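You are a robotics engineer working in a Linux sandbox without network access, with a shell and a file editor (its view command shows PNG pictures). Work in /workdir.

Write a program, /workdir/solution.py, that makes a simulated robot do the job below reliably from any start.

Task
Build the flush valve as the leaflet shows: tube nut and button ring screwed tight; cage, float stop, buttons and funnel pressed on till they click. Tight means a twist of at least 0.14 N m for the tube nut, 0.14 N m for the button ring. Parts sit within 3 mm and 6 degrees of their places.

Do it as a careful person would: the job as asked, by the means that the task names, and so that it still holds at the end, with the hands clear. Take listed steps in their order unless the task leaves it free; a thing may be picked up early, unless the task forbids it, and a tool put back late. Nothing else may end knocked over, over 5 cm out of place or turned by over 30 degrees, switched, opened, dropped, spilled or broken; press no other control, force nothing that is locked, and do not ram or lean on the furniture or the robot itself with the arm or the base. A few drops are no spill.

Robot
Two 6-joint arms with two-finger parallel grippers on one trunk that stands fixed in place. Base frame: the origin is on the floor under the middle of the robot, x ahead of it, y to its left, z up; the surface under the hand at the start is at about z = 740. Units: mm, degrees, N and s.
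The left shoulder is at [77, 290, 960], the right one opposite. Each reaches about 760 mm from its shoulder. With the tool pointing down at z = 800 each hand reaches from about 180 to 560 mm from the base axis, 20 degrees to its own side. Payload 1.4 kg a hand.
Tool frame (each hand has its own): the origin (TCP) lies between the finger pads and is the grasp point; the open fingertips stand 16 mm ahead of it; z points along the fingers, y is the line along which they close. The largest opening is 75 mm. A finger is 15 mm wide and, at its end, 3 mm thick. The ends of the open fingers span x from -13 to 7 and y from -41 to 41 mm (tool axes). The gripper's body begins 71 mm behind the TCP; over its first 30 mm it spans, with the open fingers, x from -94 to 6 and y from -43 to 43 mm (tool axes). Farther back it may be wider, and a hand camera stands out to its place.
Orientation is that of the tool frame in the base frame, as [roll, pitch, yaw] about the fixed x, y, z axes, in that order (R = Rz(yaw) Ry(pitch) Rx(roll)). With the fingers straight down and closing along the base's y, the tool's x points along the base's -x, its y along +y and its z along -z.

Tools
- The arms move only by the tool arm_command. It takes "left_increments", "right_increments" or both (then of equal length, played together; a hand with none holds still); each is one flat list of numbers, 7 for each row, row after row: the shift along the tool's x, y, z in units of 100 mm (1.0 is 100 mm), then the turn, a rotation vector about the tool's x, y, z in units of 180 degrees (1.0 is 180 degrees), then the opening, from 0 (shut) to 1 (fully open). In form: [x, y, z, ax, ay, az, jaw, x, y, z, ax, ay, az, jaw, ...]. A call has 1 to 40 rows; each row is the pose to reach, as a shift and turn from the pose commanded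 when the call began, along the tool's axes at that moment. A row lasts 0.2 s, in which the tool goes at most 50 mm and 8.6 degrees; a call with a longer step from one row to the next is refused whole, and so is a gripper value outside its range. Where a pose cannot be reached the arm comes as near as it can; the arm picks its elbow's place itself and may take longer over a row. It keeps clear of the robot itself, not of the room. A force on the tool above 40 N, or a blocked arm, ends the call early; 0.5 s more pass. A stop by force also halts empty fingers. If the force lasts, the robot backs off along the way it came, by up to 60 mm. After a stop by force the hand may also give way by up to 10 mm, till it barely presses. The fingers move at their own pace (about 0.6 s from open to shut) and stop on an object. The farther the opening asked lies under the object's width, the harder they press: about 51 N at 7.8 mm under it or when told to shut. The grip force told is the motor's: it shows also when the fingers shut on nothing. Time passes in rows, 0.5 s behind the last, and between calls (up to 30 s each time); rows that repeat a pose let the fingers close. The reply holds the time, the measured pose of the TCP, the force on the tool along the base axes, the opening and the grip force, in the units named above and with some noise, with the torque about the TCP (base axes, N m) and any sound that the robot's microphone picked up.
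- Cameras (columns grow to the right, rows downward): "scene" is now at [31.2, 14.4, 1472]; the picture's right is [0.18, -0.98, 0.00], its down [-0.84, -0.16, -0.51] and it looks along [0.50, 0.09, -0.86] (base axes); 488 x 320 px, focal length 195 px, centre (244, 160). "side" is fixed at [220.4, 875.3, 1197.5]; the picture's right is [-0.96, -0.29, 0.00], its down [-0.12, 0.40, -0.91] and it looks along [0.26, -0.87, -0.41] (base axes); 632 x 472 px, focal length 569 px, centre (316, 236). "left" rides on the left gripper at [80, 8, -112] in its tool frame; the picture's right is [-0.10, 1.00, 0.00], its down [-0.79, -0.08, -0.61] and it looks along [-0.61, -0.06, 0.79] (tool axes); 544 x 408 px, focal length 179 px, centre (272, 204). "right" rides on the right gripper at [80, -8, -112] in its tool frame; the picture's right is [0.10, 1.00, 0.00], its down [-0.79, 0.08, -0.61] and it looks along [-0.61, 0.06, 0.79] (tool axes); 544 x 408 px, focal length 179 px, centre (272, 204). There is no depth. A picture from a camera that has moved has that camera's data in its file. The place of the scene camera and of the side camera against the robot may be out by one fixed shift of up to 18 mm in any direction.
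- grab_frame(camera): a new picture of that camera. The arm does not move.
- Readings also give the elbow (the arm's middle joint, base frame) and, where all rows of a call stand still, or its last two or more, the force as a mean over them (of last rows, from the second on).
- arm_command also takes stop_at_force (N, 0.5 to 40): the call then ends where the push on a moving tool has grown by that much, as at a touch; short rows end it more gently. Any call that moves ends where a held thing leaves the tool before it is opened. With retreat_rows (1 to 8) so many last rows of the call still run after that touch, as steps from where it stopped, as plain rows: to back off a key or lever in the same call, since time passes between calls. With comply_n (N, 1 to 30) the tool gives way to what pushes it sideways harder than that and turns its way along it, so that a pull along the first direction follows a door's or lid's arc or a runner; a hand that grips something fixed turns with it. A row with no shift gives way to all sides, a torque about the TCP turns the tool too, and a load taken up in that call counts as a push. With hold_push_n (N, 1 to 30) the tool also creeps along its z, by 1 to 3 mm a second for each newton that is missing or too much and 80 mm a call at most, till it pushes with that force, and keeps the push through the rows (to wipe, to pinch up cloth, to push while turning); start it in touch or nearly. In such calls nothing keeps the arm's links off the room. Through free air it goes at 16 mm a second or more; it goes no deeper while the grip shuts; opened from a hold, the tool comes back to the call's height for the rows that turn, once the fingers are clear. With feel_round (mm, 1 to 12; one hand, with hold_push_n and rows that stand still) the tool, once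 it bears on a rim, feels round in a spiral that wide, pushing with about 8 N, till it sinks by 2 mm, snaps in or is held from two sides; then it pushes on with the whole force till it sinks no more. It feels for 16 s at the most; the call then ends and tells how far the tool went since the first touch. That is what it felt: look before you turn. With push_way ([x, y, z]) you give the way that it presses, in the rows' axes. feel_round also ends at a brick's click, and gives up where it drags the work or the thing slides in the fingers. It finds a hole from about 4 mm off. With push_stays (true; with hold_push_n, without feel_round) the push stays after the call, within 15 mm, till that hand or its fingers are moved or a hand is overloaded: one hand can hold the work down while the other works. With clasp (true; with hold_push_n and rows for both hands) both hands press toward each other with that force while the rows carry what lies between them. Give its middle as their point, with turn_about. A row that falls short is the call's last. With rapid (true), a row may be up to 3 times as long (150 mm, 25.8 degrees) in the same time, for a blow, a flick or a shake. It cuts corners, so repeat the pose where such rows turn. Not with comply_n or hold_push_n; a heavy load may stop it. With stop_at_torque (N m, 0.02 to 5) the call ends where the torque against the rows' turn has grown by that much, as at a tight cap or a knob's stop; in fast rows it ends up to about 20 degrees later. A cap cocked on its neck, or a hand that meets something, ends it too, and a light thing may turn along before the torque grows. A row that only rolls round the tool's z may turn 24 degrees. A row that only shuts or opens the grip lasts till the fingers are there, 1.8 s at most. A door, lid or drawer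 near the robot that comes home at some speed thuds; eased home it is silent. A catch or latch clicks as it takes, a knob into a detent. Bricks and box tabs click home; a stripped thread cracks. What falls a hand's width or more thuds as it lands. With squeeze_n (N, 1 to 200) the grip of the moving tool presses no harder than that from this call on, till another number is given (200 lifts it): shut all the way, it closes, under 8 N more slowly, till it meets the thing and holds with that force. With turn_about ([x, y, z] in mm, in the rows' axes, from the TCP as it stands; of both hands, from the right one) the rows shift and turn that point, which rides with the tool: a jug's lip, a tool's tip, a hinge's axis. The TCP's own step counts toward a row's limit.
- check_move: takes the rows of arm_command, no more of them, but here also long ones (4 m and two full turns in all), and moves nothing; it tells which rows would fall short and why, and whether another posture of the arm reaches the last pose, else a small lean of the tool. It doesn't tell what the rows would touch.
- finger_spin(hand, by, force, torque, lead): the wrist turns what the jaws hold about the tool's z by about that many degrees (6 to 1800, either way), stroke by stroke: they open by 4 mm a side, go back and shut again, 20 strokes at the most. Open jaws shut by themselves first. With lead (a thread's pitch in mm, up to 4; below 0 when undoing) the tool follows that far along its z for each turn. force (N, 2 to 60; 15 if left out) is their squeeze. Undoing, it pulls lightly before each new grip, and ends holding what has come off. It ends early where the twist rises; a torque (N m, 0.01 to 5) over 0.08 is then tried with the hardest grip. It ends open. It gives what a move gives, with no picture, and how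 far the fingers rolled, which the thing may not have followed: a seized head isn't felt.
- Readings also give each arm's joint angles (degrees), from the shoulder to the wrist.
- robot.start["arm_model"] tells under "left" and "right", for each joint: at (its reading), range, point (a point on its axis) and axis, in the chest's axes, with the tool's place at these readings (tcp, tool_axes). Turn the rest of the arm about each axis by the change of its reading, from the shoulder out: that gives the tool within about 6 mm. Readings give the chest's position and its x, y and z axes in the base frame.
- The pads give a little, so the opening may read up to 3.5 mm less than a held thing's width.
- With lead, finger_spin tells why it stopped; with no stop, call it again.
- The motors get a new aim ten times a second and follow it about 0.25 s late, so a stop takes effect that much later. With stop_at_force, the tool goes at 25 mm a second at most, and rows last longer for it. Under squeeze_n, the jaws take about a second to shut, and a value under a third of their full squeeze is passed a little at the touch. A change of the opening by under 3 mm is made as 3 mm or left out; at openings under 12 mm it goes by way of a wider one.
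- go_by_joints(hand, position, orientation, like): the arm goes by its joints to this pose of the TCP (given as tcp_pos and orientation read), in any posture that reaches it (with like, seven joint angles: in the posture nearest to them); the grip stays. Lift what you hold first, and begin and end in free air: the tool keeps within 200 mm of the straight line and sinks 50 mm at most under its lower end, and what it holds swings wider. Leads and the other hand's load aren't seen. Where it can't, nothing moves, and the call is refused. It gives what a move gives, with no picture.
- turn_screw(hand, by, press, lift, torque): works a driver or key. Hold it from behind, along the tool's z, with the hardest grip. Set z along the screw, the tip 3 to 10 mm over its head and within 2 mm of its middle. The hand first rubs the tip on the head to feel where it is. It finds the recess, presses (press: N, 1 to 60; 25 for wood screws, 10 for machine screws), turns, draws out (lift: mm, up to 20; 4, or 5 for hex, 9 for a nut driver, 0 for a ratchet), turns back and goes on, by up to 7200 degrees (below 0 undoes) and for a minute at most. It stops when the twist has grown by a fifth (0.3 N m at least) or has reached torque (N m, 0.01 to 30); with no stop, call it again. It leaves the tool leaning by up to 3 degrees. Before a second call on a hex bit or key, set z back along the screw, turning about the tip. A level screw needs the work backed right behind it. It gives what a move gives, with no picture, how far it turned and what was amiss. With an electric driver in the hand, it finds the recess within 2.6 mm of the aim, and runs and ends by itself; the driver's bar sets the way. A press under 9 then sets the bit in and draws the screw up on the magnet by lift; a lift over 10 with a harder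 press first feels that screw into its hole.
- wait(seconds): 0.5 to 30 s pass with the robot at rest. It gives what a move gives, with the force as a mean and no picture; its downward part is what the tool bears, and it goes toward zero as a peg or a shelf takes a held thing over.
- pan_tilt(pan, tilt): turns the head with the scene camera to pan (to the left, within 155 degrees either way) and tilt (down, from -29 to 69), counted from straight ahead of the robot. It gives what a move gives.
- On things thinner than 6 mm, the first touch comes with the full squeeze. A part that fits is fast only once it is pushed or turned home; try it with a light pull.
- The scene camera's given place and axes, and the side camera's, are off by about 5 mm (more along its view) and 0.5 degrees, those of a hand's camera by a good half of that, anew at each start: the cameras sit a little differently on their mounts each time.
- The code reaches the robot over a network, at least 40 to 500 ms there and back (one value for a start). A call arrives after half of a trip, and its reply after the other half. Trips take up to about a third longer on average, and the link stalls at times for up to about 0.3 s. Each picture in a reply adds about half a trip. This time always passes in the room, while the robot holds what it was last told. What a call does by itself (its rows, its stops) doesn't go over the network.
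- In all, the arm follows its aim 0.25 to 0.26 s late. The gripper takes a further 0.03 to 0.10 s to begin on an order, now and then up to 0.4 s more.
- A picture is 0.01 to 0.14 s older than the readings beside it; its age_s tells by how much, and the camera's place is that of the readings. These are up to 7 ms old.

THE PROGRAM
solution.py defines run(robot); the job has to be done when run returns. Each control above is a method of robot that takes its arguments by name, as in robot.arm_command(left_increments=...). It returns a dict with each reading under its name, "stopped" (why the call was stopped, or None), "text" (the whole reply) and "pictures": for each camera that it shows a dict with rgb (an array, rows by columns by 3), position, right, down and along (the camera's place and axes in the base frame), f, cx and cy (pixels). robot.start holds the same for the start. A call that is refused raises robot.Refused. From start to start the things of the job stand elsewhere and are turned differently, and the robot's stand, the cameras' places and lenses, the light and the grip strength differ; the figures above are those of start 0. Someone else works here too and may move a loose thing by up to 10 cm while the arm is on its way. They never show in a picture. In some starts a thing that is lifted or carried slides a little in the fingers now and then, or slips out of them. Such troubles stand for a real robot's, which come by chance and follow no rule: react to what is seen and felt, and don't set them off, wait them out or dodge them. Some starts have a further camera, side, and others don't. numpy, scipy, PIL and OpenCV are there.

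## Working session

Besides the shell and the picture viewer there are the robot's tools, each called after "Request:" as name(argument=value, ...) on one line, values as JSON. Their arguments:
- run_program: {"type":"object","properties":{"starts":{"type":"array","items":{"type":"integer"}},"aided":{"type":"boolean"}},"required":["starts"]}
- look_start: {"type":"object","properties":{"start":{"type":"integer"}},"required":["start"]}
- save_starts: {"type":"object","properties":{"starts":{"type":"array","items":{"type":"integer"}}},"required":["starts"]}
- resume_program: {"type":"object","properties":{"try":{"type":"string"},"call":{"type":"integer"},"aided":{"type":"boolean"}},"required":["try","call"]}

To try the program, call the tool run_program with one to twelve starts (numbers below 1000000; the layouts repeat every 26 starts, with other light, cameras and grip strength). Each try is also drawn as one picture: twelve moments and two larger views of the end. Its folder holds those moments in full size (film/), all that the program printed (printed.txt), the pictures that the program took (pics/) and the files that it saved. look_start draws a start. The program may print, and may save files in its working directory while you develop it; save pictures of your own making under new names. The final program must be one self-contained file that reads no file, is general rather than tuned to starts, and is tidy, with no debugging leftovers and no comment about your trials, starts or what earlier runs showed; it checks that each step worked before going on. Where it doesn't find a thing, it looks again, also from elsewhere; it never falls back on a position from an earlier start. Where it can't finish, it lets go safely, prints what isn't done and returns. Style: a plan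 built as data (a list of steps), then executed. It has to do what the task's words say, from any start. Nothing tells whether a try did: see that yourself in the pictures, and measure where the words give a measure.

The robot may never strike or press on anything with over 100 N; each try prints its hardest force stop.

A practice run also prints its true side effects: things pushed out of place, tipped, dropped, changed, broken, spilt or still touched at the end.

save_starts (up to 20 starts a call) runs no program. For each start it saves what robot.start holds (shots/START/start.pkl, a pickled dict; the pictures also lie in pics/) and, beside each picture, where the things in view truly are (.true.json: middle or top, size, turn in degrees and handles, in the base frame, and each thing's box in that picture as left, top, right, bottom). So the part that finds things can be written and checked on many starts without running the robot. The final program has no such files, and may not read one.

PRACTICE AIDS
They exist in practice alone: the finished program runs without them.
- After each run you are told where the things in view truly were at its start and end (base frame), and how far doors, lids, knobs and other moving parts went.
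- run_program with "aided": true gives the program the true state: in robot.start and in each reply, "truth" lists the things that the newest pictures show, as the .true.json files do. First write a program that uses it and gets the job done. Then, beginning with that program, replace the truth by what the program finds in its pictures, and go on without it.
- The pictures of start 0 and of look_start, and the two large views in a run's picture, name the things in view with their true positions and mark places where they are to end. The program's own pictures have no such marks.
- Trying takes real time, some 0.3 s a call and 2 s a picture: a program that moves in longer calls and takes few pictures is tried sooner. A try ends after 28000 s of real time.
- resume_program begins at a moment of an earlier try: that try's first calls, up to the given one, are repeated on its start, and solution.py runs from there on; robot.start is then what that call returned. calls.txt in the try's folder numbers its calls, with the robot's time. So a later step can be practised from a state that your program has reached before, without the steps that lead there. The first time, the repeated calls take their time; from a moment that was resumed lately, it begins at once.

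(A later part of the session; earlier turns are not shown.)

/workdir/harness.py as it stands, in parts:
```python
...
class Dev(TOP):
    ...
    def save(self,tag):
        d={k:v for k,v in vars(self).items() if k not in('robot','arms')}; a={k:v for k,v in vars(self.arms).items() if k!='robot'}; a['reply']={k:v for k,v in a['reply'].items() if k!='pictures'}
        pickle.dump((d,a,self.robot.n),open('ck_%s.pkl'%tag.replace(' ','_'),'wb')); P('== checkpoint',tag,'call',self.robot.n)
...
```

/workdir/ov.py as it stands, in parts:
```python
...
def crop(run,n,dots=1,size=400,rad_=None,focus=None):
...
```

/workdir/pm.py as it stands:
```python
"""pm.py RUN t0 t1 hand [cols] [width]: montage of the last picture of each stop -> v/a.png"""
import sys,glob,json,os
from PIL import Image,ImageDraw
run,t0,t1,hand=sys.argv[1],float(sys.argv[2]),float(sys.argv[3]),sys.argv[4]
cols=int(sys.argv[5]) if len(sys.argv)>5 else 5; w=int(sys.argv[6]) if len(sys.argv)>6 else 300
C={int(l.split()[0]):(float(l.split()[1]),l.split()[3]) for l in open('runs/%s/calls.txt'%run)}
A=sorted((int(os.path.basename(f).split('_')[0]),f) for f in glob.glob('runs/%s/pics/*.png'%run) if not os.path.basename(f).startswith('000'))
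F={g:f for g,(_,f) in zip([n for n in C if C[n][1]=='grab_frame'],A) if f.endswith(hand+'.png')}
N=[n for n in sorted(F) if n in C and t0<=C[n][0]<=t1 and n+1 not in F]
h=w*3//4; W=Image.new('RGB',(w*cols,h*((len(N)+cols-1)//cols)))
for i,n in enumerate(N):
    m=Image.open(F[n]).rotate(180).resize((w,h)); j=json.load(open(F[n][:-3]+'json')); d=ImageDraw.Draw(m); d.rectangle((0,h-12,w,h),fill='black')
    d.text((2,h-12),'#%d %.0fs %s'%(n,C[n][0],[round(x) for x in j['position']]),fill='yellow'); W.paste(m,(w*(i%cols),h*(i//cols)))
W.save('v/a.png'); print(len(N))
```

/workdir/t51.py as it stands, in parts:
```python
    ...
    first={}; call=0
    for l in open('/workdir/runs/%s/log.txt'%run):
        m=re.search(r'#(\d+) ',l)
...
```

View /workdir/v/b.png

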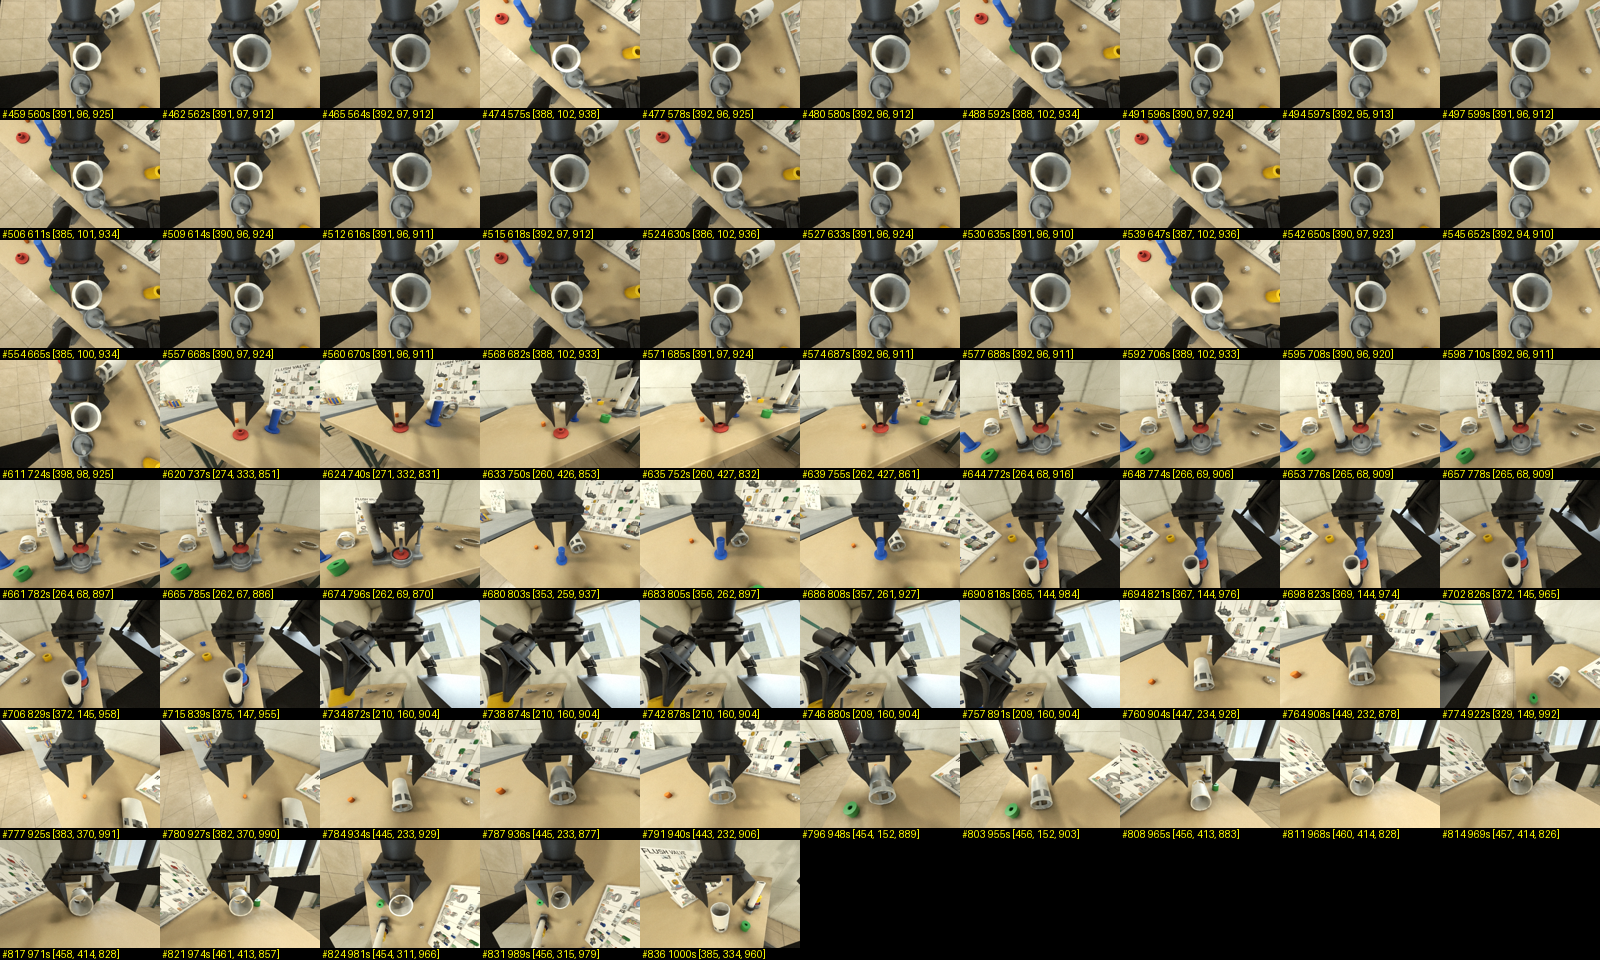

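View /workdir/v/a.png

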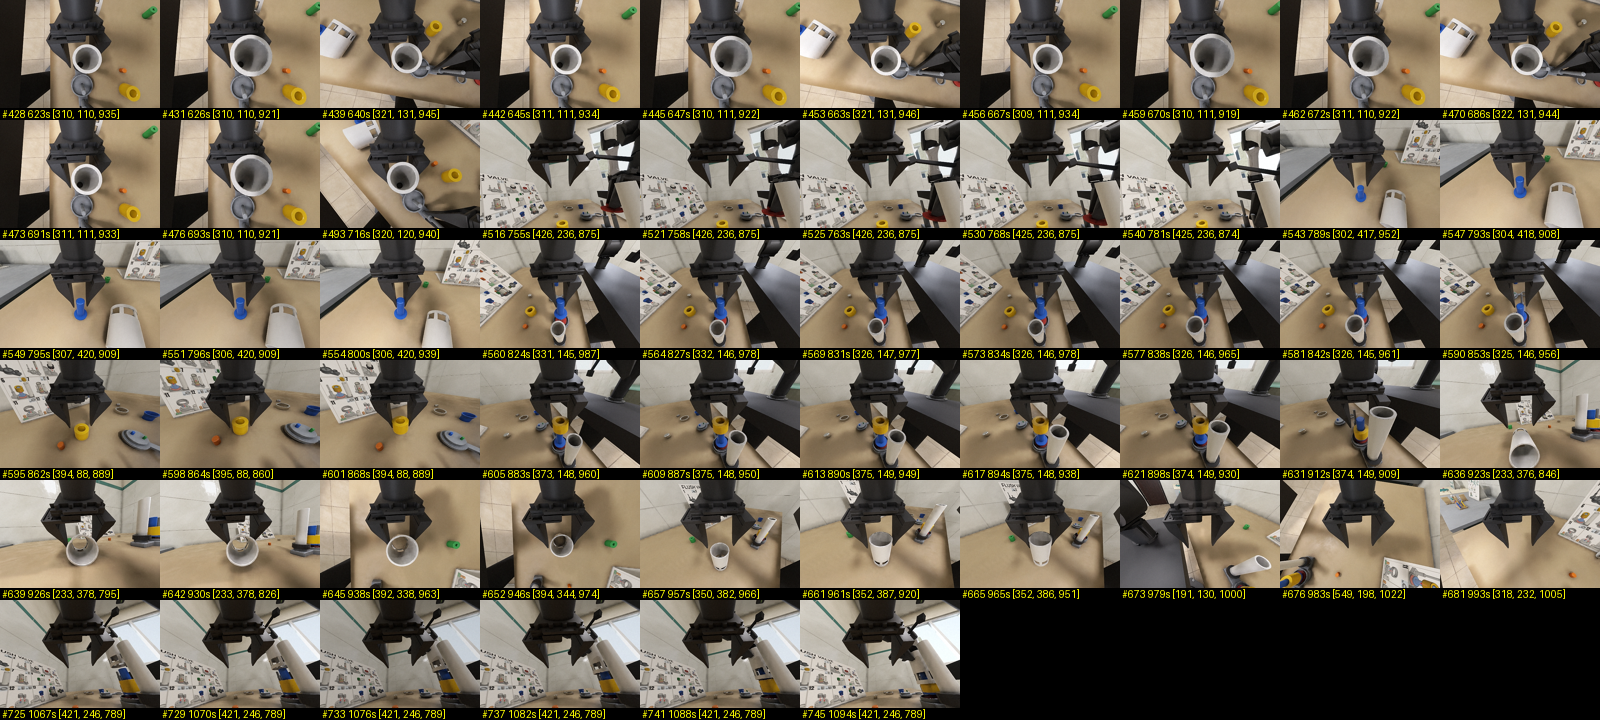

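```bash
cd /workdir && grep -l "left the tool" runs/*/log.txt | tr '\n' ' '; echo; grep "left the tool" runs/*/log.txt | grep -v -E "INJECTED|PRINT" | sed -E 's/ +/ /g; s/runs\///; s/\/log.txt//' | cut -c1-260; echo; for f in runs/0{29,32,33}*/log.txt; do awk '/> close_on .* cage/{g=$0; on=1} on&&/squeeze_n.: 35/{split(g,a," "); print FILENAME,a[6],a[7],$(NF-1),$NF; on=0}' $f; done | sed 's/runs\///; s/\/log.txt//' | tr '\n' ';'
```

```text
runs/016_start24/log.txt runs/022_start11/log.txt runs/025_start25/log.txt runs/026_start19/log.txt runs/026_start24/log.txt runs/026_start7/log.txt runs/029_start54/log.txt runs/030_start62/log.txt runs/030_start63/log.txt runs/030_start64/log.txt runs/030_start65/log.txt runs/030_start67/log.txt runs/030_start68/log.txt runs/030_start69/log.txt 
016_start24: 546.2 #318 arm r rows 1 {'squeeze_n': 20} 283.9 -116.4 782.4 F 1 0 -0 M -0.06 0.03 -0.08 jaw 21.3 0 stopped in row 1 (right hand): the held thing left the tool; the commanded pose is now the measured one 
022_start11: 659.6 #518 arm l rows 25 416.2 194.6 842.8 F -0 0 0 M 0.02 -0.01 -0.02 jaw 30.7 0 stopped in row 18 (left hand): the held thing left the tool; the commanded pose is now the measured one 
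025_start25: 184.2 #102 arm l rows 1 {'squeeze_n': 35} 434.0 298.4 760.5 F 1 -0 -0 M -0.05 0.00 -0.01 jaw 17.8 56.1 stopped in row 1 (left hand): the held thing left the tool; the commanded pose is now the measured one 
026_start19: 125.4 #87 arm l rows 1 {'squeeze_n': 200} 335.9 146.2 761.0 F 0 -0 1 M -0.03 -0.02 -0.02 jaw 17.2 57.6 stopped in row 1 (left hand): the held thing left the tool; the commanded pose is now the measured one 
026_start24: 200.4 #120 arm l rows 1 {'squeeze_n': 200} 270.1 124.7 762.5 F -1 1 1 M -0.02 0.03 0.04 jaw 17.6 57.6 stopped in row 1 (left hand): the held thing left the tool; the commanded pose is now the measured one 
026_start7: 103.6 #71 arm l rows 1 {'squeeze_n': 200} 371.7 432.2 764.6 F -1 -1 1 M -0.02 -0.01 0.02 jaw 17.5 53.2 stopped in row 1 (left hand): the held thing left the tool; the commanded pose is now the measured one 
029_start54: 599.6 #398 arm r rows 1 {'squeeze_n': 200} 327.8 119.2 771.8 F 1 -0 1 M 0.03 -0.02 -0.02 jaw 16.6 55.7 stopped in row 1 (right hand): the held thing left the tool; the commanded pose is now the measured one 
030_start63: 956.9 #589 arm l rows 1 {'squeeze_n': 35} 373.1 52.1 768.7 F -1 0 1 M -0.01 -0.05 0.01 jaw 0.0 42.3 stopped in row 1 (left hand): the held thing left the tool; the commanded pose is now the measured one 
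030_start63: 957.4 #590 arm l rows 1 373.0 52.0 768.7 F -1 -1 1 M 0.02 0.03 -0.01 jaw 0.0 42.1 stopped in row 1 (left hand): the held thing left the tool; the commanded pose is now the measured one 

029_start52 G(h45 l100) 56.3 33.1;029_start52 G(h45 l-45) 56.6 32.8;029_start52 G(h82 l10) 56.2 34.3;029_start54 G(h82 l55) 56.4 33.1;029_start54 G(h82 l5) 56.9 31.7;029_start55 G(h82 l-45) 56.2 32.7;029_start55 G(h82 l0) 56.6 31.3;029_start57 G(h45 l-45) 56.9 32.9;029_start57 G(h82 l10) 56.4 33.4;029_start58 G(h45 l125) 56.3 33.2;029_start58 G(h82 l-45) 56.8 32.8;029_start58 G(h82 l10) 57.1 32.5;029_start61 G(h82 l-50) 56.3 35.0;029_start61 G(h82 l10) 57.0 34.5;032_start56 G(h45 l-45) 56.2 31.2;032_start56 G(h82 l10) 57.0 32.2;032_start70 G(h82 l80) 56.9 30.3;032_start70 G(h82 l10) 56.9 31.5;032_start72 G(h82 l-45) 57.0 31.2;032_start72 G(h82 l5) 56.6 31.5;032_start73 G(h82 l70) 56.4 31.4;032_start73 G(h82 l10) 56.6 31.0;032_start75 G(h45 l-45) 56.3 31.0;032_start75 G(h82 l10) 57.0 29.8;032_start89 G(h82 l-45) 56.6 31.9;032_start89 G(h82 l5) 57.0 31.3;032_start90 G(h82 l70) 56.4 34.5;032_start90 G(h82 l10) 56.9 33.9;033_start59 G(h82 l75) 56.4 33.3;033_start59 G(h82 l-5) 56.4 33.2;033_start60 G(h45 l120) 56.3 32.7;033_start60 G(h45 l-45) 56.6 33.4;033_start60 G(h82 l10) 56.3 32.7;033_start66 G(h82 l-45) 56.4 35.4;033_start66 G(h82 l10) 56.8 35.1;033_start71 G(h82 l75) 56.4 33.8;033_start71 G(h82 l5) 56.9 34.6;033_start74 G(h45 l125) 56.9 32.9;033_start74 G(h82 l60) 56.6 33.1;033_start74 G(h82 l10) 57.0 32.6;033_start76 G(h45 l-45) 56.4 35.0;033_start76 G(h82 l10) 57.1 34.6;033_start77 G(h82 l-65) 56.4 35.3;033_start77 G(h82 l5) 56.2 34.8;
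```

```bash
cd /workdir && python3 pm.py 034_start104 905 941 left 3 500; cp v/a.png v/b.png; python3 pm.py 034_start108 958 970 left 3 500; cp v/a.png v/c.png;  python3 pm.py 034_start109 786 800 left 3 500; python3 - <<'E'
from PIL import Image
a,b,c=[Image.open('/workdir/v/%s.png'%k) for k in 'bca']
W=Image.new('RGB',(1500,375*3)); W.paste(a.crop((0,0,500,375)),(0,0)); W.paste(a.crop((500,375,1500,750)),(500,0)); W.paste(b.crop((0,0,1500,375)),(0,375)); W.paste(c.crop((0,0,1500,375)),(0,750)); W.save('/workdir/v/d.png')
E
sed -n 760,775p runs/034_start104/calls.txt | tr '\n' ';'; echo; sed -n 660,673p runs/034_start108/calls.txt | tr '\n' ';'; echo; sed -n 655,676p runs/034_start109/calls.txt | tr '\n' ';'
```

```text
7
2
3
760 904.1 s grab_frame;761 905.6 s arm_command;762 907.3 s arm_command;763 907.4 s grab_frame;764 907.5 s grab_frame;765 909.5 s arm_command;766 912.5 s arm_command;767 913.3 s arm_command;768 914.5 s arm_command;769 915.7 s arm_command;770 917.1 s arm_command;771 918.7 s arm_command;772 921.5 s arm_command;773 921.6 s grab_frame;774 921.8 s grab_frame;775 924.6 s arm_command;
660 960.4 s grab_frame;661 960.7 s grab_frame;662 962.6 s arm_command;663 964.1 s arm_command;664 964.4 s grab_frame;665 964.7 s grab_frame;666 968.2 s arm_command;667 969.2 s arm_command;668 970.6 s arm_command;669 972.0 s arm_command;670 973.6 s arm_command;671 978.5 s arm_command;672 978.8 s grab_frame;673 979.1 s grab_frame;
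655 767.7 s grab_frame;656 767.8 s grab_frame;657 770.2 s arm_command;658 770.2 s grab_frame;659 770.3 s grab_frame;660 772.6 s arm_command;661 772.6 s grab_frame;662 772.7 s grab_frame;663 775.8 s arm_command;664 775.8 s grab_frame;665 775.9 s grab_frame;666 779.2 s arm_command;667 779.2 s grab_frame;668 779.3 s grab_frame;669 780.8 s arm_command;670 784.4 s arm_command;671 784.5 s grab_frame;672 787.9 s arm_command;673 790.3 s arm_command;674 790.4 s grab_frame;675 790.5 s grab_frame;676 792.8 s arm_command;
```

View /workdir/v/d.png

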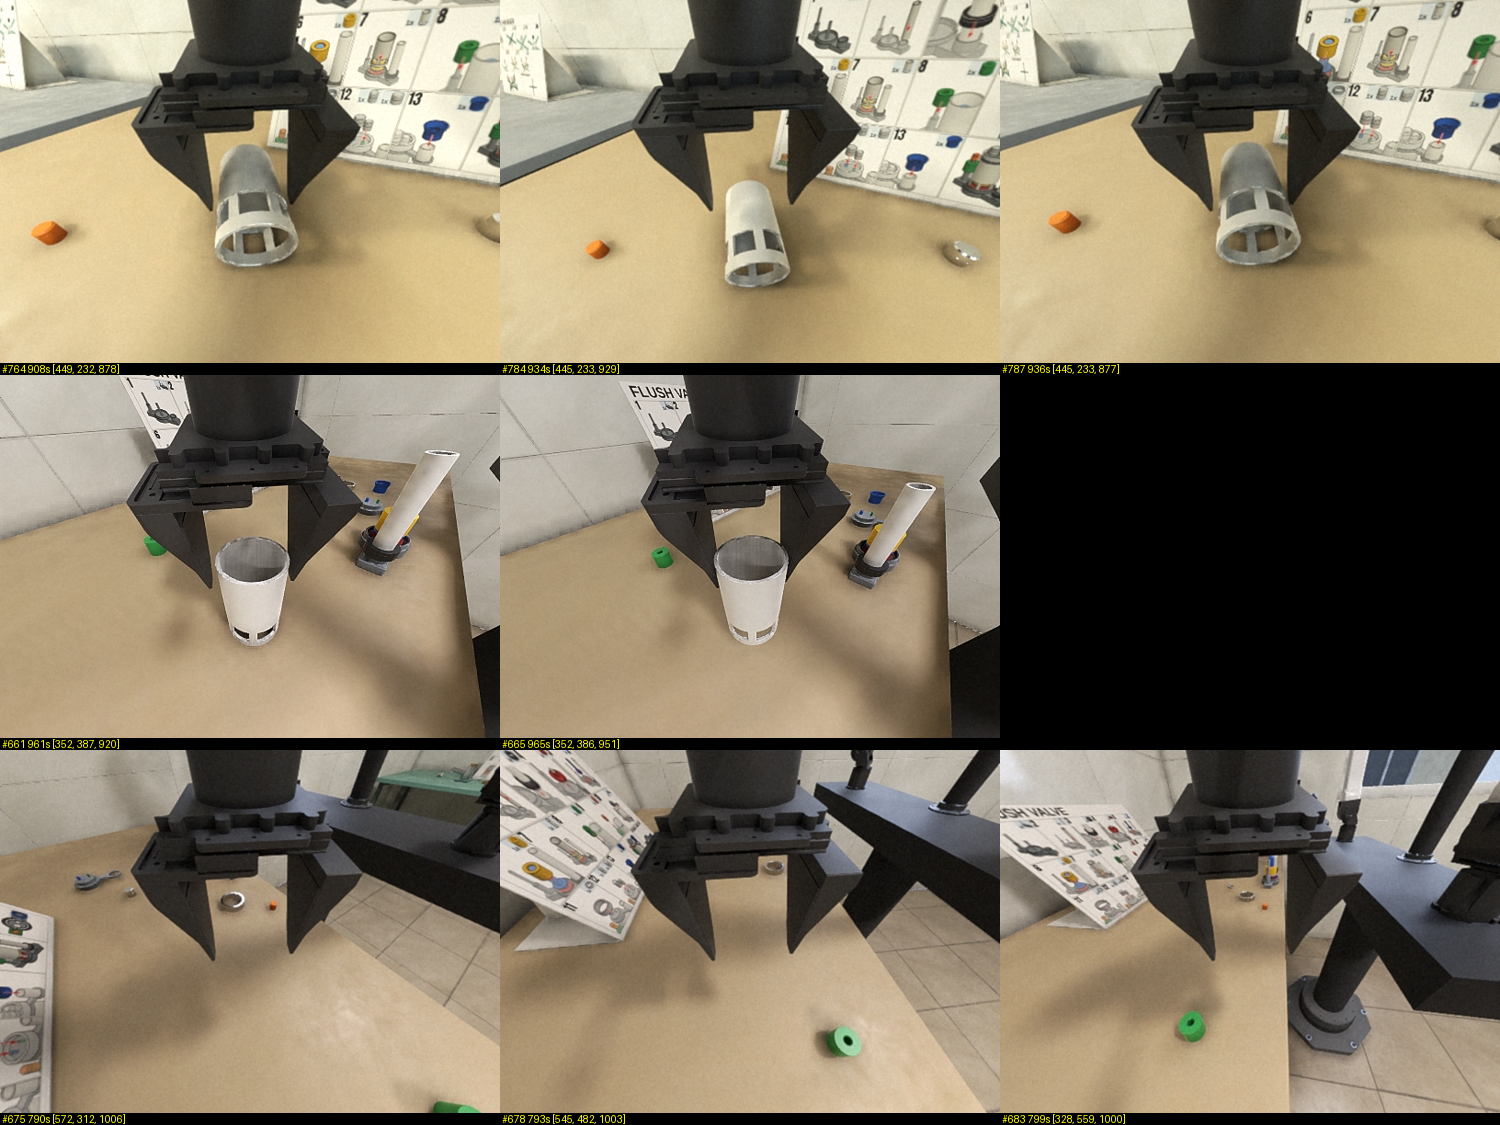

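```bash
cd /workdir && ls && cmp core.py solution.py && echo same && wc -l src/*.py
```

```text
__pycache__
bench.py
build.py
bv.py
core.py
dv.py
e1.py
ed.py
exp_all.py
exp_drop.py
exp_full.py
exp_probe.py
exp_resume.py
exp_screw.py
exp_seal.py
exp_small.py
exp_survey.py
fake.py
fit.pkl
fit.py
fit2.py
fk.sh
harness.py
kin_test.py
lg.sh
lg2.sh
log.txt
mont.py
ov.py
pics
pm.py
probe.pkl
rp.py
rp2.py
runs
same.py
shots
sol_v1.py
solution.py
src
src_bak10
src_bak11
src_bak12
src_bak8
src_bak9
start0
t1.py
t10.py
t11.py
t12.py
t13.py
t14.py
t15.py
t16.py
t17.py
t18.py
t19.py
t2.py
t20.py
t21.py
t22.py
t23.py
t24.py
t25.py
t26.py
t27.py
t28.py
t29.py
t3.py
t30.py
t31.py
t32.py
t33.py
t34.py
t35.py
t36.py
t37.py
t38.py
t39.py
t4.py
t40.py
t41.py
t42.py
t43.py
t44.py
t45.py
t46.py
t47.py
t48.py
t49.py
t5.py
t50.py
t51.py
t6.py
t7.py
t8.py
t9.py
tab.py
tfake.py
tr.py
v
v1.py
v2.py
xerr.py
xerr2.py
xfing.py
xfit.py
xlib.py
xmod.py
xvis.py
same
   161 src/a_geo.py
   255 src/b_solid.py
   120 src/c_parts.py
   193 src/d_picture.py
   261 src/e_belief.py
   162 src/f_arms.py
   283 src/g_scene.py
   391 src/h_find.py
   321 src/i_skills.py
   450 src/j_build.py
  2597 total
```

```bash
cd /workdir && cat src/i_skills.py
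```

```text
# ---------------------------------------------------------------- handling parts

WORK_ROOM = Solid(box((-100, 135), (-70, 70), (-10, 300)), box((-120, 180), (-115, 115), (33, 300)))
CARRYING_GRIP, HARDEST_GRIP = 35, 200


def pairing(name, pick, place):
    """The best grasp for both ends of a move: its merit, its index and the index of its heading at the pick."""
    total = pick + (place if name in KEYED else place.max(1, keepdims=True))
    return total.max(), *np.unravel_index(total.argmax(), total.shape)


class Handler(Finder):
    """Picks parts up and puts them down."""

    def __init__(self, robot):
        super().__init__(robot)
        self.whim = 0.0     # chance in the choice of grasps, so that attempts differ; from 1 on, cramped ones will do

    def level(self, name):
        """A part's pose; a round part is turned about its axis till its x points ahead, or down if it lies."""
        T = self.belief[name]
        return T if name in KEYED else T @ turn('z', 180 + bearing(T[2, :2]) if lying(T) else bearing(T[0, :2]))

    def merits(self, name, T, spare=6, strict=True, **needs):
        """For each hand, the merit of every grasp and heading on the part at T."""
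        return {hand: self.grasp_merits(hand, name, T, spare, strict=strict and self.whim < 1, **needs)
                + self.whim * self.random.normal(size=(len(grasps(name)[0]), 1)) for hand in SIDE}

    # ------------------------------------------------------------ room on the table

    def free_spots(self, name, lasting):
        """Spots with room for a part, in turn within reach of both hands and of each; lasting ones spare the site."""
        spots = np.mgrid[200:620:15, -570:571:15].reshape(2, -1).T.astype(float)
        points = np.c_[spots, np.full(len(spots), TABLE + 8)]
        gaps = [solid.distance(carry(inv(T), points)) - 12 * (carry(T, solid.extremes)[:, 2].max() > TABLE + 40)
                for solid, T in self.standing([name]) + [(WORK_ROOM, self.site)] * lasting]
        gap = np.min(gaps + [self.inside_table(spots) + 15], axis=0)
        gap -= norm(SHAPES[name].extremes[:, :2], axis=1).max()
        merit = np.where(gap > 12, gap.clip(0, 45), -np.inf) - norm(spots - self.belief[name][:2, 3], axis=1) / 30
        reach = np.array([norm(spots - shoulder(hand)[:2], axis=1) for hand in SIDE])
        left, right = (abs(reach - 360) - 50).clip(0)
        both, chosen = (reach.max(0) - 450).clip(0) / 2 + (280 - reach.min(0)).clip(0), []
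        for cost in (both, left, right, both, left, right):
            for k in best_first(merit - cost)[:1]:
                chosen.append(spots[k])
                merit[norm(spots - spots[k], axis=1) < 70] = -np.inf
        return chosen

    def spread_out(self, name, spots, rest):
        """The poses, at these spots and turned every way, in which a part that rests so is clear of everything."""
        poses = np.array([shift(*spot) @ turn('z', yaw) @ rest for spot in spots for yaw in range(0, 360, 45)])
        return [T for T in poses if clearance(SHAPES[name], T[None], self.standing([name]))[0] > 10
                and self.inside_table(carry(T, SHAPES[name].extremes)[:, :2]).min() > 15]

    def stages(self, name, lasting=False):
        """Free poses for a part on the table, in batches: standing, then lying or turned."""
        spots, (upright, *others) = self.free_spots(name, lasting), rests(name)
        turned = [upright] if name in KEYED else [R for R in others if lying(R)]
        yield [shift(*spot) @ R for spot in spots for R in [upright] + [R for R in others if not lying(R)] * lasting]
        yield [T for R in turned for T in self.spread_out(name, spots, R)[:24]]

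    def crowding(self, site):
        """The parts that lie where the valve would stand at that site."""
        return [name for name in self.parts() if name != 'foot' and not self.belief.parent[name]
                and WORK_ROOM.distance(carry(inv(site) @ self.belief[name], SHAPES[name].extremes)).min() < 0]

    def choose_site(self):
        """Where the foot shall stand: across the robot, with the socket well within reach of one hand."""
        options = []
        for hand, side in SIDE.items():
            for x, y in np.mgrid[280:501:15, 30:241:15].reshape(2, -1).T:
                site = shift(x, y * side, TABLE) @ turn('z', 90 * side)
                near = norm(carry(site, [SOCKET_X, 0, 0])[:2] - shoulder(hand)[:2])
                far = norm(site[:2, 3] - shoulder(OTHER[hand])[:2])
                if (290 < near < 385 and self.inside_table(carry(site, SHAPES['foot'].corners)[:, :2]).min() > 25
                        and clearance(WORK_ROOM, site[None], self.fixtures)[0] > 0):
                    options.append((abs(near - 330) / 25 + max(far - 450, 0) / 50 + len(self.crowding(site)), site))
        if not options:
            raise Trouble('there is no room on the table')
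        return min(options, key=lambda option: option[0])[1]

    # ------------------------------------------------------------ taking

    def confirm(self, hand, name):
        """Makes sure that a part is still about where it is believed to be."""
        if not any(self.sees(hand, name) for _ in range(2)):
            self.lose(self.bottom(name))
            raise Trouble('the %s is not where it was' % name)

    def miss(self, hand, T):
        return (self.belief[hand] - T)[:3, 3]

    def grasp_pose(self, name, grasp, heading):
        """Where the tool has to be to grasp the part as it is now believed to rest."""
        T = self.level(name)
        if name not in KEYED and tilt(T) < 20:
            T = shift(*carry(T, [0, 0, grasp.height])) @ shift(z=-grasp.height)
        return T @ grasp.tool(heading)

    def holds(self, hand):
        """Whether the part is between the fingers; slack ones feel for it."""
        name, grasp = self.held[hand]
        if self.arms.squeeze(hand) < 0.35:
            self.arms.grip(hand, 0, 2.5)
        return self.arms.opening(hand) > grasp.width * (0.75 if SHAPES[name].give else 1) - 6.5

    def clamp(self, hand, squeeze=CARRYING_GRIP):
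        """Shuts the hand on its part; one that gives is only just pinched, so that it stays round."""
        name, grasp = self.held[hand]
        if SHAPES[name].give and grasp.mounts:
            self.arms.grip(hand, grasp.width - 2.8)
        else:
            self.arms.grip(hand, 0, squeeze)

    def close_on(self, hand, name, grasp, heading, squeeze):
        """Brings the open hand down round a part and shuts it."""
        arms = self.arms
        for slack in (1.3, 1.3, 1.7, 2.1, 2.6, 3.2):
            arms.line(hand, self.grasp_pose(name, grasp, heading), mm=16)
            self.confirm(hand, name)
            miss = self.miss(hand, self.grasp_pose(name, grasp, heading))
            there = (abs(miss) < [slack, slack, slack + 0.2]).all()
            if there or norm(miss) > 15:
                break
        if not there:
            raise Trouble('the %s hand does not get round the %s' % (hand, name))
        self.held[hand] = name, grasp
        self.clamp(hand, squeeze)
        if not self.holds(hand) or arms.opening(hand) > grasp.width + 2:
            raise Trouble('the fingers missed the %s' % name)

    def seize(self, hand, name, grasp, heading, squeeze=CARRYING_GRIP, spare=6):
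        """Goes to a part, makes sure that it is still there, and shuts the hand on it."""
        arms, target = self.arms, self.grasp_pose(name, grasp, heading)
        over = carry(self.belief[name], SHAPES[name].extremes)[:, 2].max() - target[2, 3] + 16
        self.make_way(hand, [target, shift(z=40) @ target], grasp.opening(spare))
        self.travel(hand, lifted(target, min(over + 14, 60)), grasp.opening(spare))
        self.confirm(hand, name)
        target = self.grasp_pose(name, grasp, heading)
        if norm(self.miss(hand, target)[:2]) > 2.5:
            arms.line(hand, lifted(target, min(over + 4, 55)))
        self.close_on(hand, name, grasp, heading, squeeze)

    def take(self, hand, name, grasp):
        """Takes in that the fingers have centred the part and now carry it."""
        belief = self.belief
        belief.attach(name, hand)
        belief.loosen(name, spread([0.4, 2, 0.3], [2, 0.6, 0.6 if name in KEYED else 2]), grasp.pads)
        belief.pin(name, lambda T: np.r_[carry(T, [0, 0, grasp.height])[1], T[1, 2]], [0.2, 0.01])

    def pick(self, hand, name, grasp, heading):
        """Lifts a part; a soft one that gives way under the fingers is first gripped anew from another side."""
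        self.seize(hand, name, grasp, heading)
        if SHAPES[name].give and grasp.mounts and self.arms.squeeze(hand) < 4:
            headings = heading + np.array([-45, -35, 35, 45])
            merit = self.ease_of(hand, self.grasp_pose(name, grasp, headings), self.standing([name]), grasp.opening(6))
            for k in best_first(merit)[:1]:
                self.let_go(hand, 15)
                self.seize(hand, name, grasp, headings[k])
        self.take(hand, name, grasp)
        self.arms.line(hand, shift(z=30) @ self.belief[hand], mm=20)
        self.check_held(hand)

    def between_pads(self, hand):
        """Whether the fingers reach the held part where it is believed to be."""
        name, grasp = self.held[hand]
        pad = np.array([(PAD_X, grasp.width / 2, z) for z in (0, 5, 10, 15)])
        return SHAPES[name].distance(carry(inv(self.belief.local[name]), pad)).min() < 3

    def check_held(self, hand, viewers=(), doubts=()):
        """Looks at the part in the fingers; it is taken to have slid if the pictures together speak for that."""
        (name, grasp), belief = self.held[hand], self.belief
        if not self.holds(hand):
            raise Trouble('the %s has slipped out of the fingers' % name)
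        pictures = [(self.shoot(viewer), viewer) for viewer in (hand, *viewers)]
        before, best, outcome = belief.copy(), None, None
        for sunk, doubt, enough in ((0, 0, 0.65), (0, 1, 0.5), (0, 2.5, 0.5), (11, 1, 0.5), (21, 1, 0)):
            belief.become(before.copy())
            belief.local[name] = shift(*-sunk * belief[hand][2, :3] * [1, 0, 1]) @ belief.local[name]
            belief.loosen(name, doubt * spread([4, 0.2, 4], [0.5, 6, 1]), grasp.pads)
            ratings = {picture: self.study(picture, viewer, *doubts).get(name) for picture, viewer in pictures}
            shares = {picture: picture.agreement(rating[0], COLOUR[name])
                      for picture, rating in ratings.items() if rating}
            if outcome is None or (best.keys() <= shares.keys() and min(shares.values()) > FAIR + 0.1
                                   and np.mean([shares[k] - best[k] for k in best]) > 0.12 and self.between_pads(hand)):
                best, outcome = shares, belief.copy()
            if not best or (np.mean([*best.values()]) > enough and min(best.values()) > FAIR):
                break
        belief.become(outcome)

    # ------------------------------------------------------------ putting down

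    def tool_for(self, name, T):
        """The tool's pose that puts the held part at T."""
        return T @ inv(self.belief.local[name])

    def best_turn(self, hand, T, **needs):
        """The merit and the turn about its axis with which the held part is best put at T."""
        name, grasp = self.held[hand]
        turns = turn('z', np.zeros(1) if name in KEYED else np.arange(0, 360, 5.0))
        poses = self.tool_for(name, shift(z=2.5) @ T @ turns)
        merit = self.ease_of(hand, poses, self.standing(), grasp.opening(4), strict=False, **needs)
        return merit.max(), turns[merit.argmax()]

    def spin_for(self, hand, T, **needs):
        merit, spin = self.best_turn(hand, T, **needs)
        if not np.isfinite(merit):
            raise Trouble('the %s cannot be put there as it is held' % self.held[hand][0])
        return spin

    def carry_to(self, hand, T):
        name, grasp = self.held[hand]
        self.make_way(hand, [self.tool_for(name, T)])
        self.travel(hand, self.tool_for(name, T))
        self.belief.loosen(name, spread([0.5, 0.1, 0.5], [0.1, 1, 0.1]), grasp.pads)

    def let_go(self, hand, rise=35):
        arms = self.arms
        arms.line(hand, self.belief[hand], hold=2)
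        arms.grip(hand, self.held.pop(hand)[1].opening(4))
        arms.line(hand, lifted(self.belief[hand], rise), mm=20)

    def put_down(self, hand, T):
        arms, belief, name = self.arms, self.belief, self.held[hand][0]
        T = T @ self.spin_for(hand, T)
        self.carry_to(hand, shift(z=25) @ T)
        self.check_held(hand)
        arms.line(hand, self.tool_for(name, shift(z=6) @ T), mm=16)
        arms.line(hand, self.tool_for(name, shift(z=-2.5) @ T), mm=4, touch=True)
        belief.attach(name, None)
        belief.loosen(name, spread([1, 1, 2], 2))
        self.settle(name)
        self.let_go(hand)
        self.confirm(hand, name)

    def put_aside(self, hand):
        """Puts the held part down wherever that is easiest."""
        for batch in self.stages(self.held[hand][0]):
            rated = [(self.best_turn(hand, T)[0], T) for T in batch]
            merit, T = max(rated, key=lambda option: option[0], default=(-np.inf, None))
            if np.isfinite(merit):
                return self.put_down(hand, T)
        raise Trouble('there is no place to put the %s down' % self.held[hand][0])

    # ------------------------------------------------------------ whole moves

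    def next_move(self, name, goals):
        """The first move on the best way to one of the goals, by way of the table if need be.

        A goal is a pose (None for the part's seat) with its merits.  Returns the hand, the grasp, its heading, the pose
        to take the part to, and whether that is a goal.
        """
        start, staged = self.merits(name, self.level(name)), []
        nodes = ends = [(T, merits, 0.0) for T, merits in goals]
        for batch in ([], *self.stages(name)):
            staged += [(T, self.merits(name, T)) for T in batch]
            for _ in range(2):
                nodes = ends + [(T, m, max(worth + pairing(name, m[h], n[h])[0] - 3
                                           for _, n, worth in nodes for h in SIDE)) for T, m in staged]
            total, hand, T, merits, worth = max(((worth + pairing(name, start[h], m[h])[0], h, T, m, worth)
                                                 for T, m, worth in nodes for h in SIDE), key=lambda option: option[0])
            if total > (-16 if batch else -8):
                break
        if not np.isfinite(total):
            raise Trouble('no grasp brings the %s nearer to its place' % name)
        _, k, heading = pairing(name, start[hand], merits[hand])
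        return hand, grasps(name)[0][k], HEADINGS[heading], T, worth == 0

    def tumble(self, name):
        """Turns a part that is upside down towards upright, and lets it go just over the table."""
        every = [Grasp(lean, *UPSIDE_DOWN_GRIPS[name], False) for lean in LEANS if abs(lean) > 100]
        tools, obstacles = np.array([g.tool(HEADINGS) for g in every]), self.standing([name])
        turned = next((R for R in rests(name) if 60 < tilt(R) < tilt(self.belief[name]) - 20),
                      on_table(SHAPES[name], turn('y', 60)))

        def rate(hand, T):
            return self.ease_of(hand, T @ tools, obstacles, every[0].opening(6), strict=False)

        start = {hand: rate(hand, self.level(name)) for hand in SIDE}
        poses = self.spread_out(name, self.free_spots(name, False), turned)[:24]
        for rise in (4, 12, 24, 40):
            options = [(*pairing(name, start[hand], rate(hand, shift(z=rise) @ T)), hand, shift(z=rise) @ T)
                       for hand in SIDE for T in poses]
            if any(option[0] > -12 - rise / 2 for option in options):
                break
        if not any(np.isfinite(option[0]) for option in options):
            raise Trouble('the %s cannot be turned over' % name)
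        _, k, heading, hand, T = max(options, key=lambda option: option[0])
        self.pick(hand, name, every[k], HEADINGS[heading])
        self.carry_to(hand, T @ self.spin_for(hand, T))
        self.dropped(name)
        self.let_go(hand)
        self.search(name)

    def fetch(self, name, goals):
        """Leaves the part in a hand that can take it to one of the goals(); returns that hand and goal."""
        for _ in range(5):
            if name in self.unproven:
                self.check_ends(name)
            if name in UPSIDE_DOWN_GRIPS and tilt(self.belief[name]) > 120:
                self.tumble(name)
                continue
            hand, grasp, heading, T, last = self.next_move(name, goals())
            self.pick(hand, name, grasp, heading)
            if last:
                return hand, T
            self.put_down(hand, T)
        raise Trouble('the %s does not get into a good grasp' % name)

    def move(self, name, poses):
        """Takes a part to one of these poses on the table."""
        self.put_down(*self.fetch(name, lambda: [(T, self.merits(name, T)) for T in poses]))

    def clear_away(self, name):
        """Takes a part off the site, if it can be done, in the way that it rests or upright."""
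        rest = tilt(self.belief[name])
        self.move(name, [T for batch in self.stages(name, lasting=True) for T in batch
                         if tilt(T) < 1 or abs(tilt(T) - rest) < 10][:14])
```

```bash
cd /workdir && ls runs/034_start109 | head; cat runs/034_start109/printed.txt; grep -n -i "left the\|thud" runs/034_start10[489]/calls.txt | head -20; sed -n 1,5p runs/034_start109/calls.txt | cut -c1-300
```

```text
calls.txt
film
film.png
pics
printed.txt
solution.py
The nut is tight at 0.40 N m.
Trouble: stopped in row 4 (left hand): the held thing left the tool; the commanded pose is now the measured one
Trouble: stopped in row 5 (left hand): the held thing left the tool; the commanded pose is now the measured one
Trouble: cannot find the cage
Trouble: cannot find the cage
Trouble: cannot find the cage
Trouble: cannot find the cage
Trouble: cannot find the cage
Trouble: cannot find the cage
Not done: cage, side float, float stop, cover, button ring, small button, large button, funnel
1 3.0 s arm_command
2 4.6 s arm_command
3 5.9 s pan_tilt
4 6.0 s grab_frame
5 9.6 s arm_command
```

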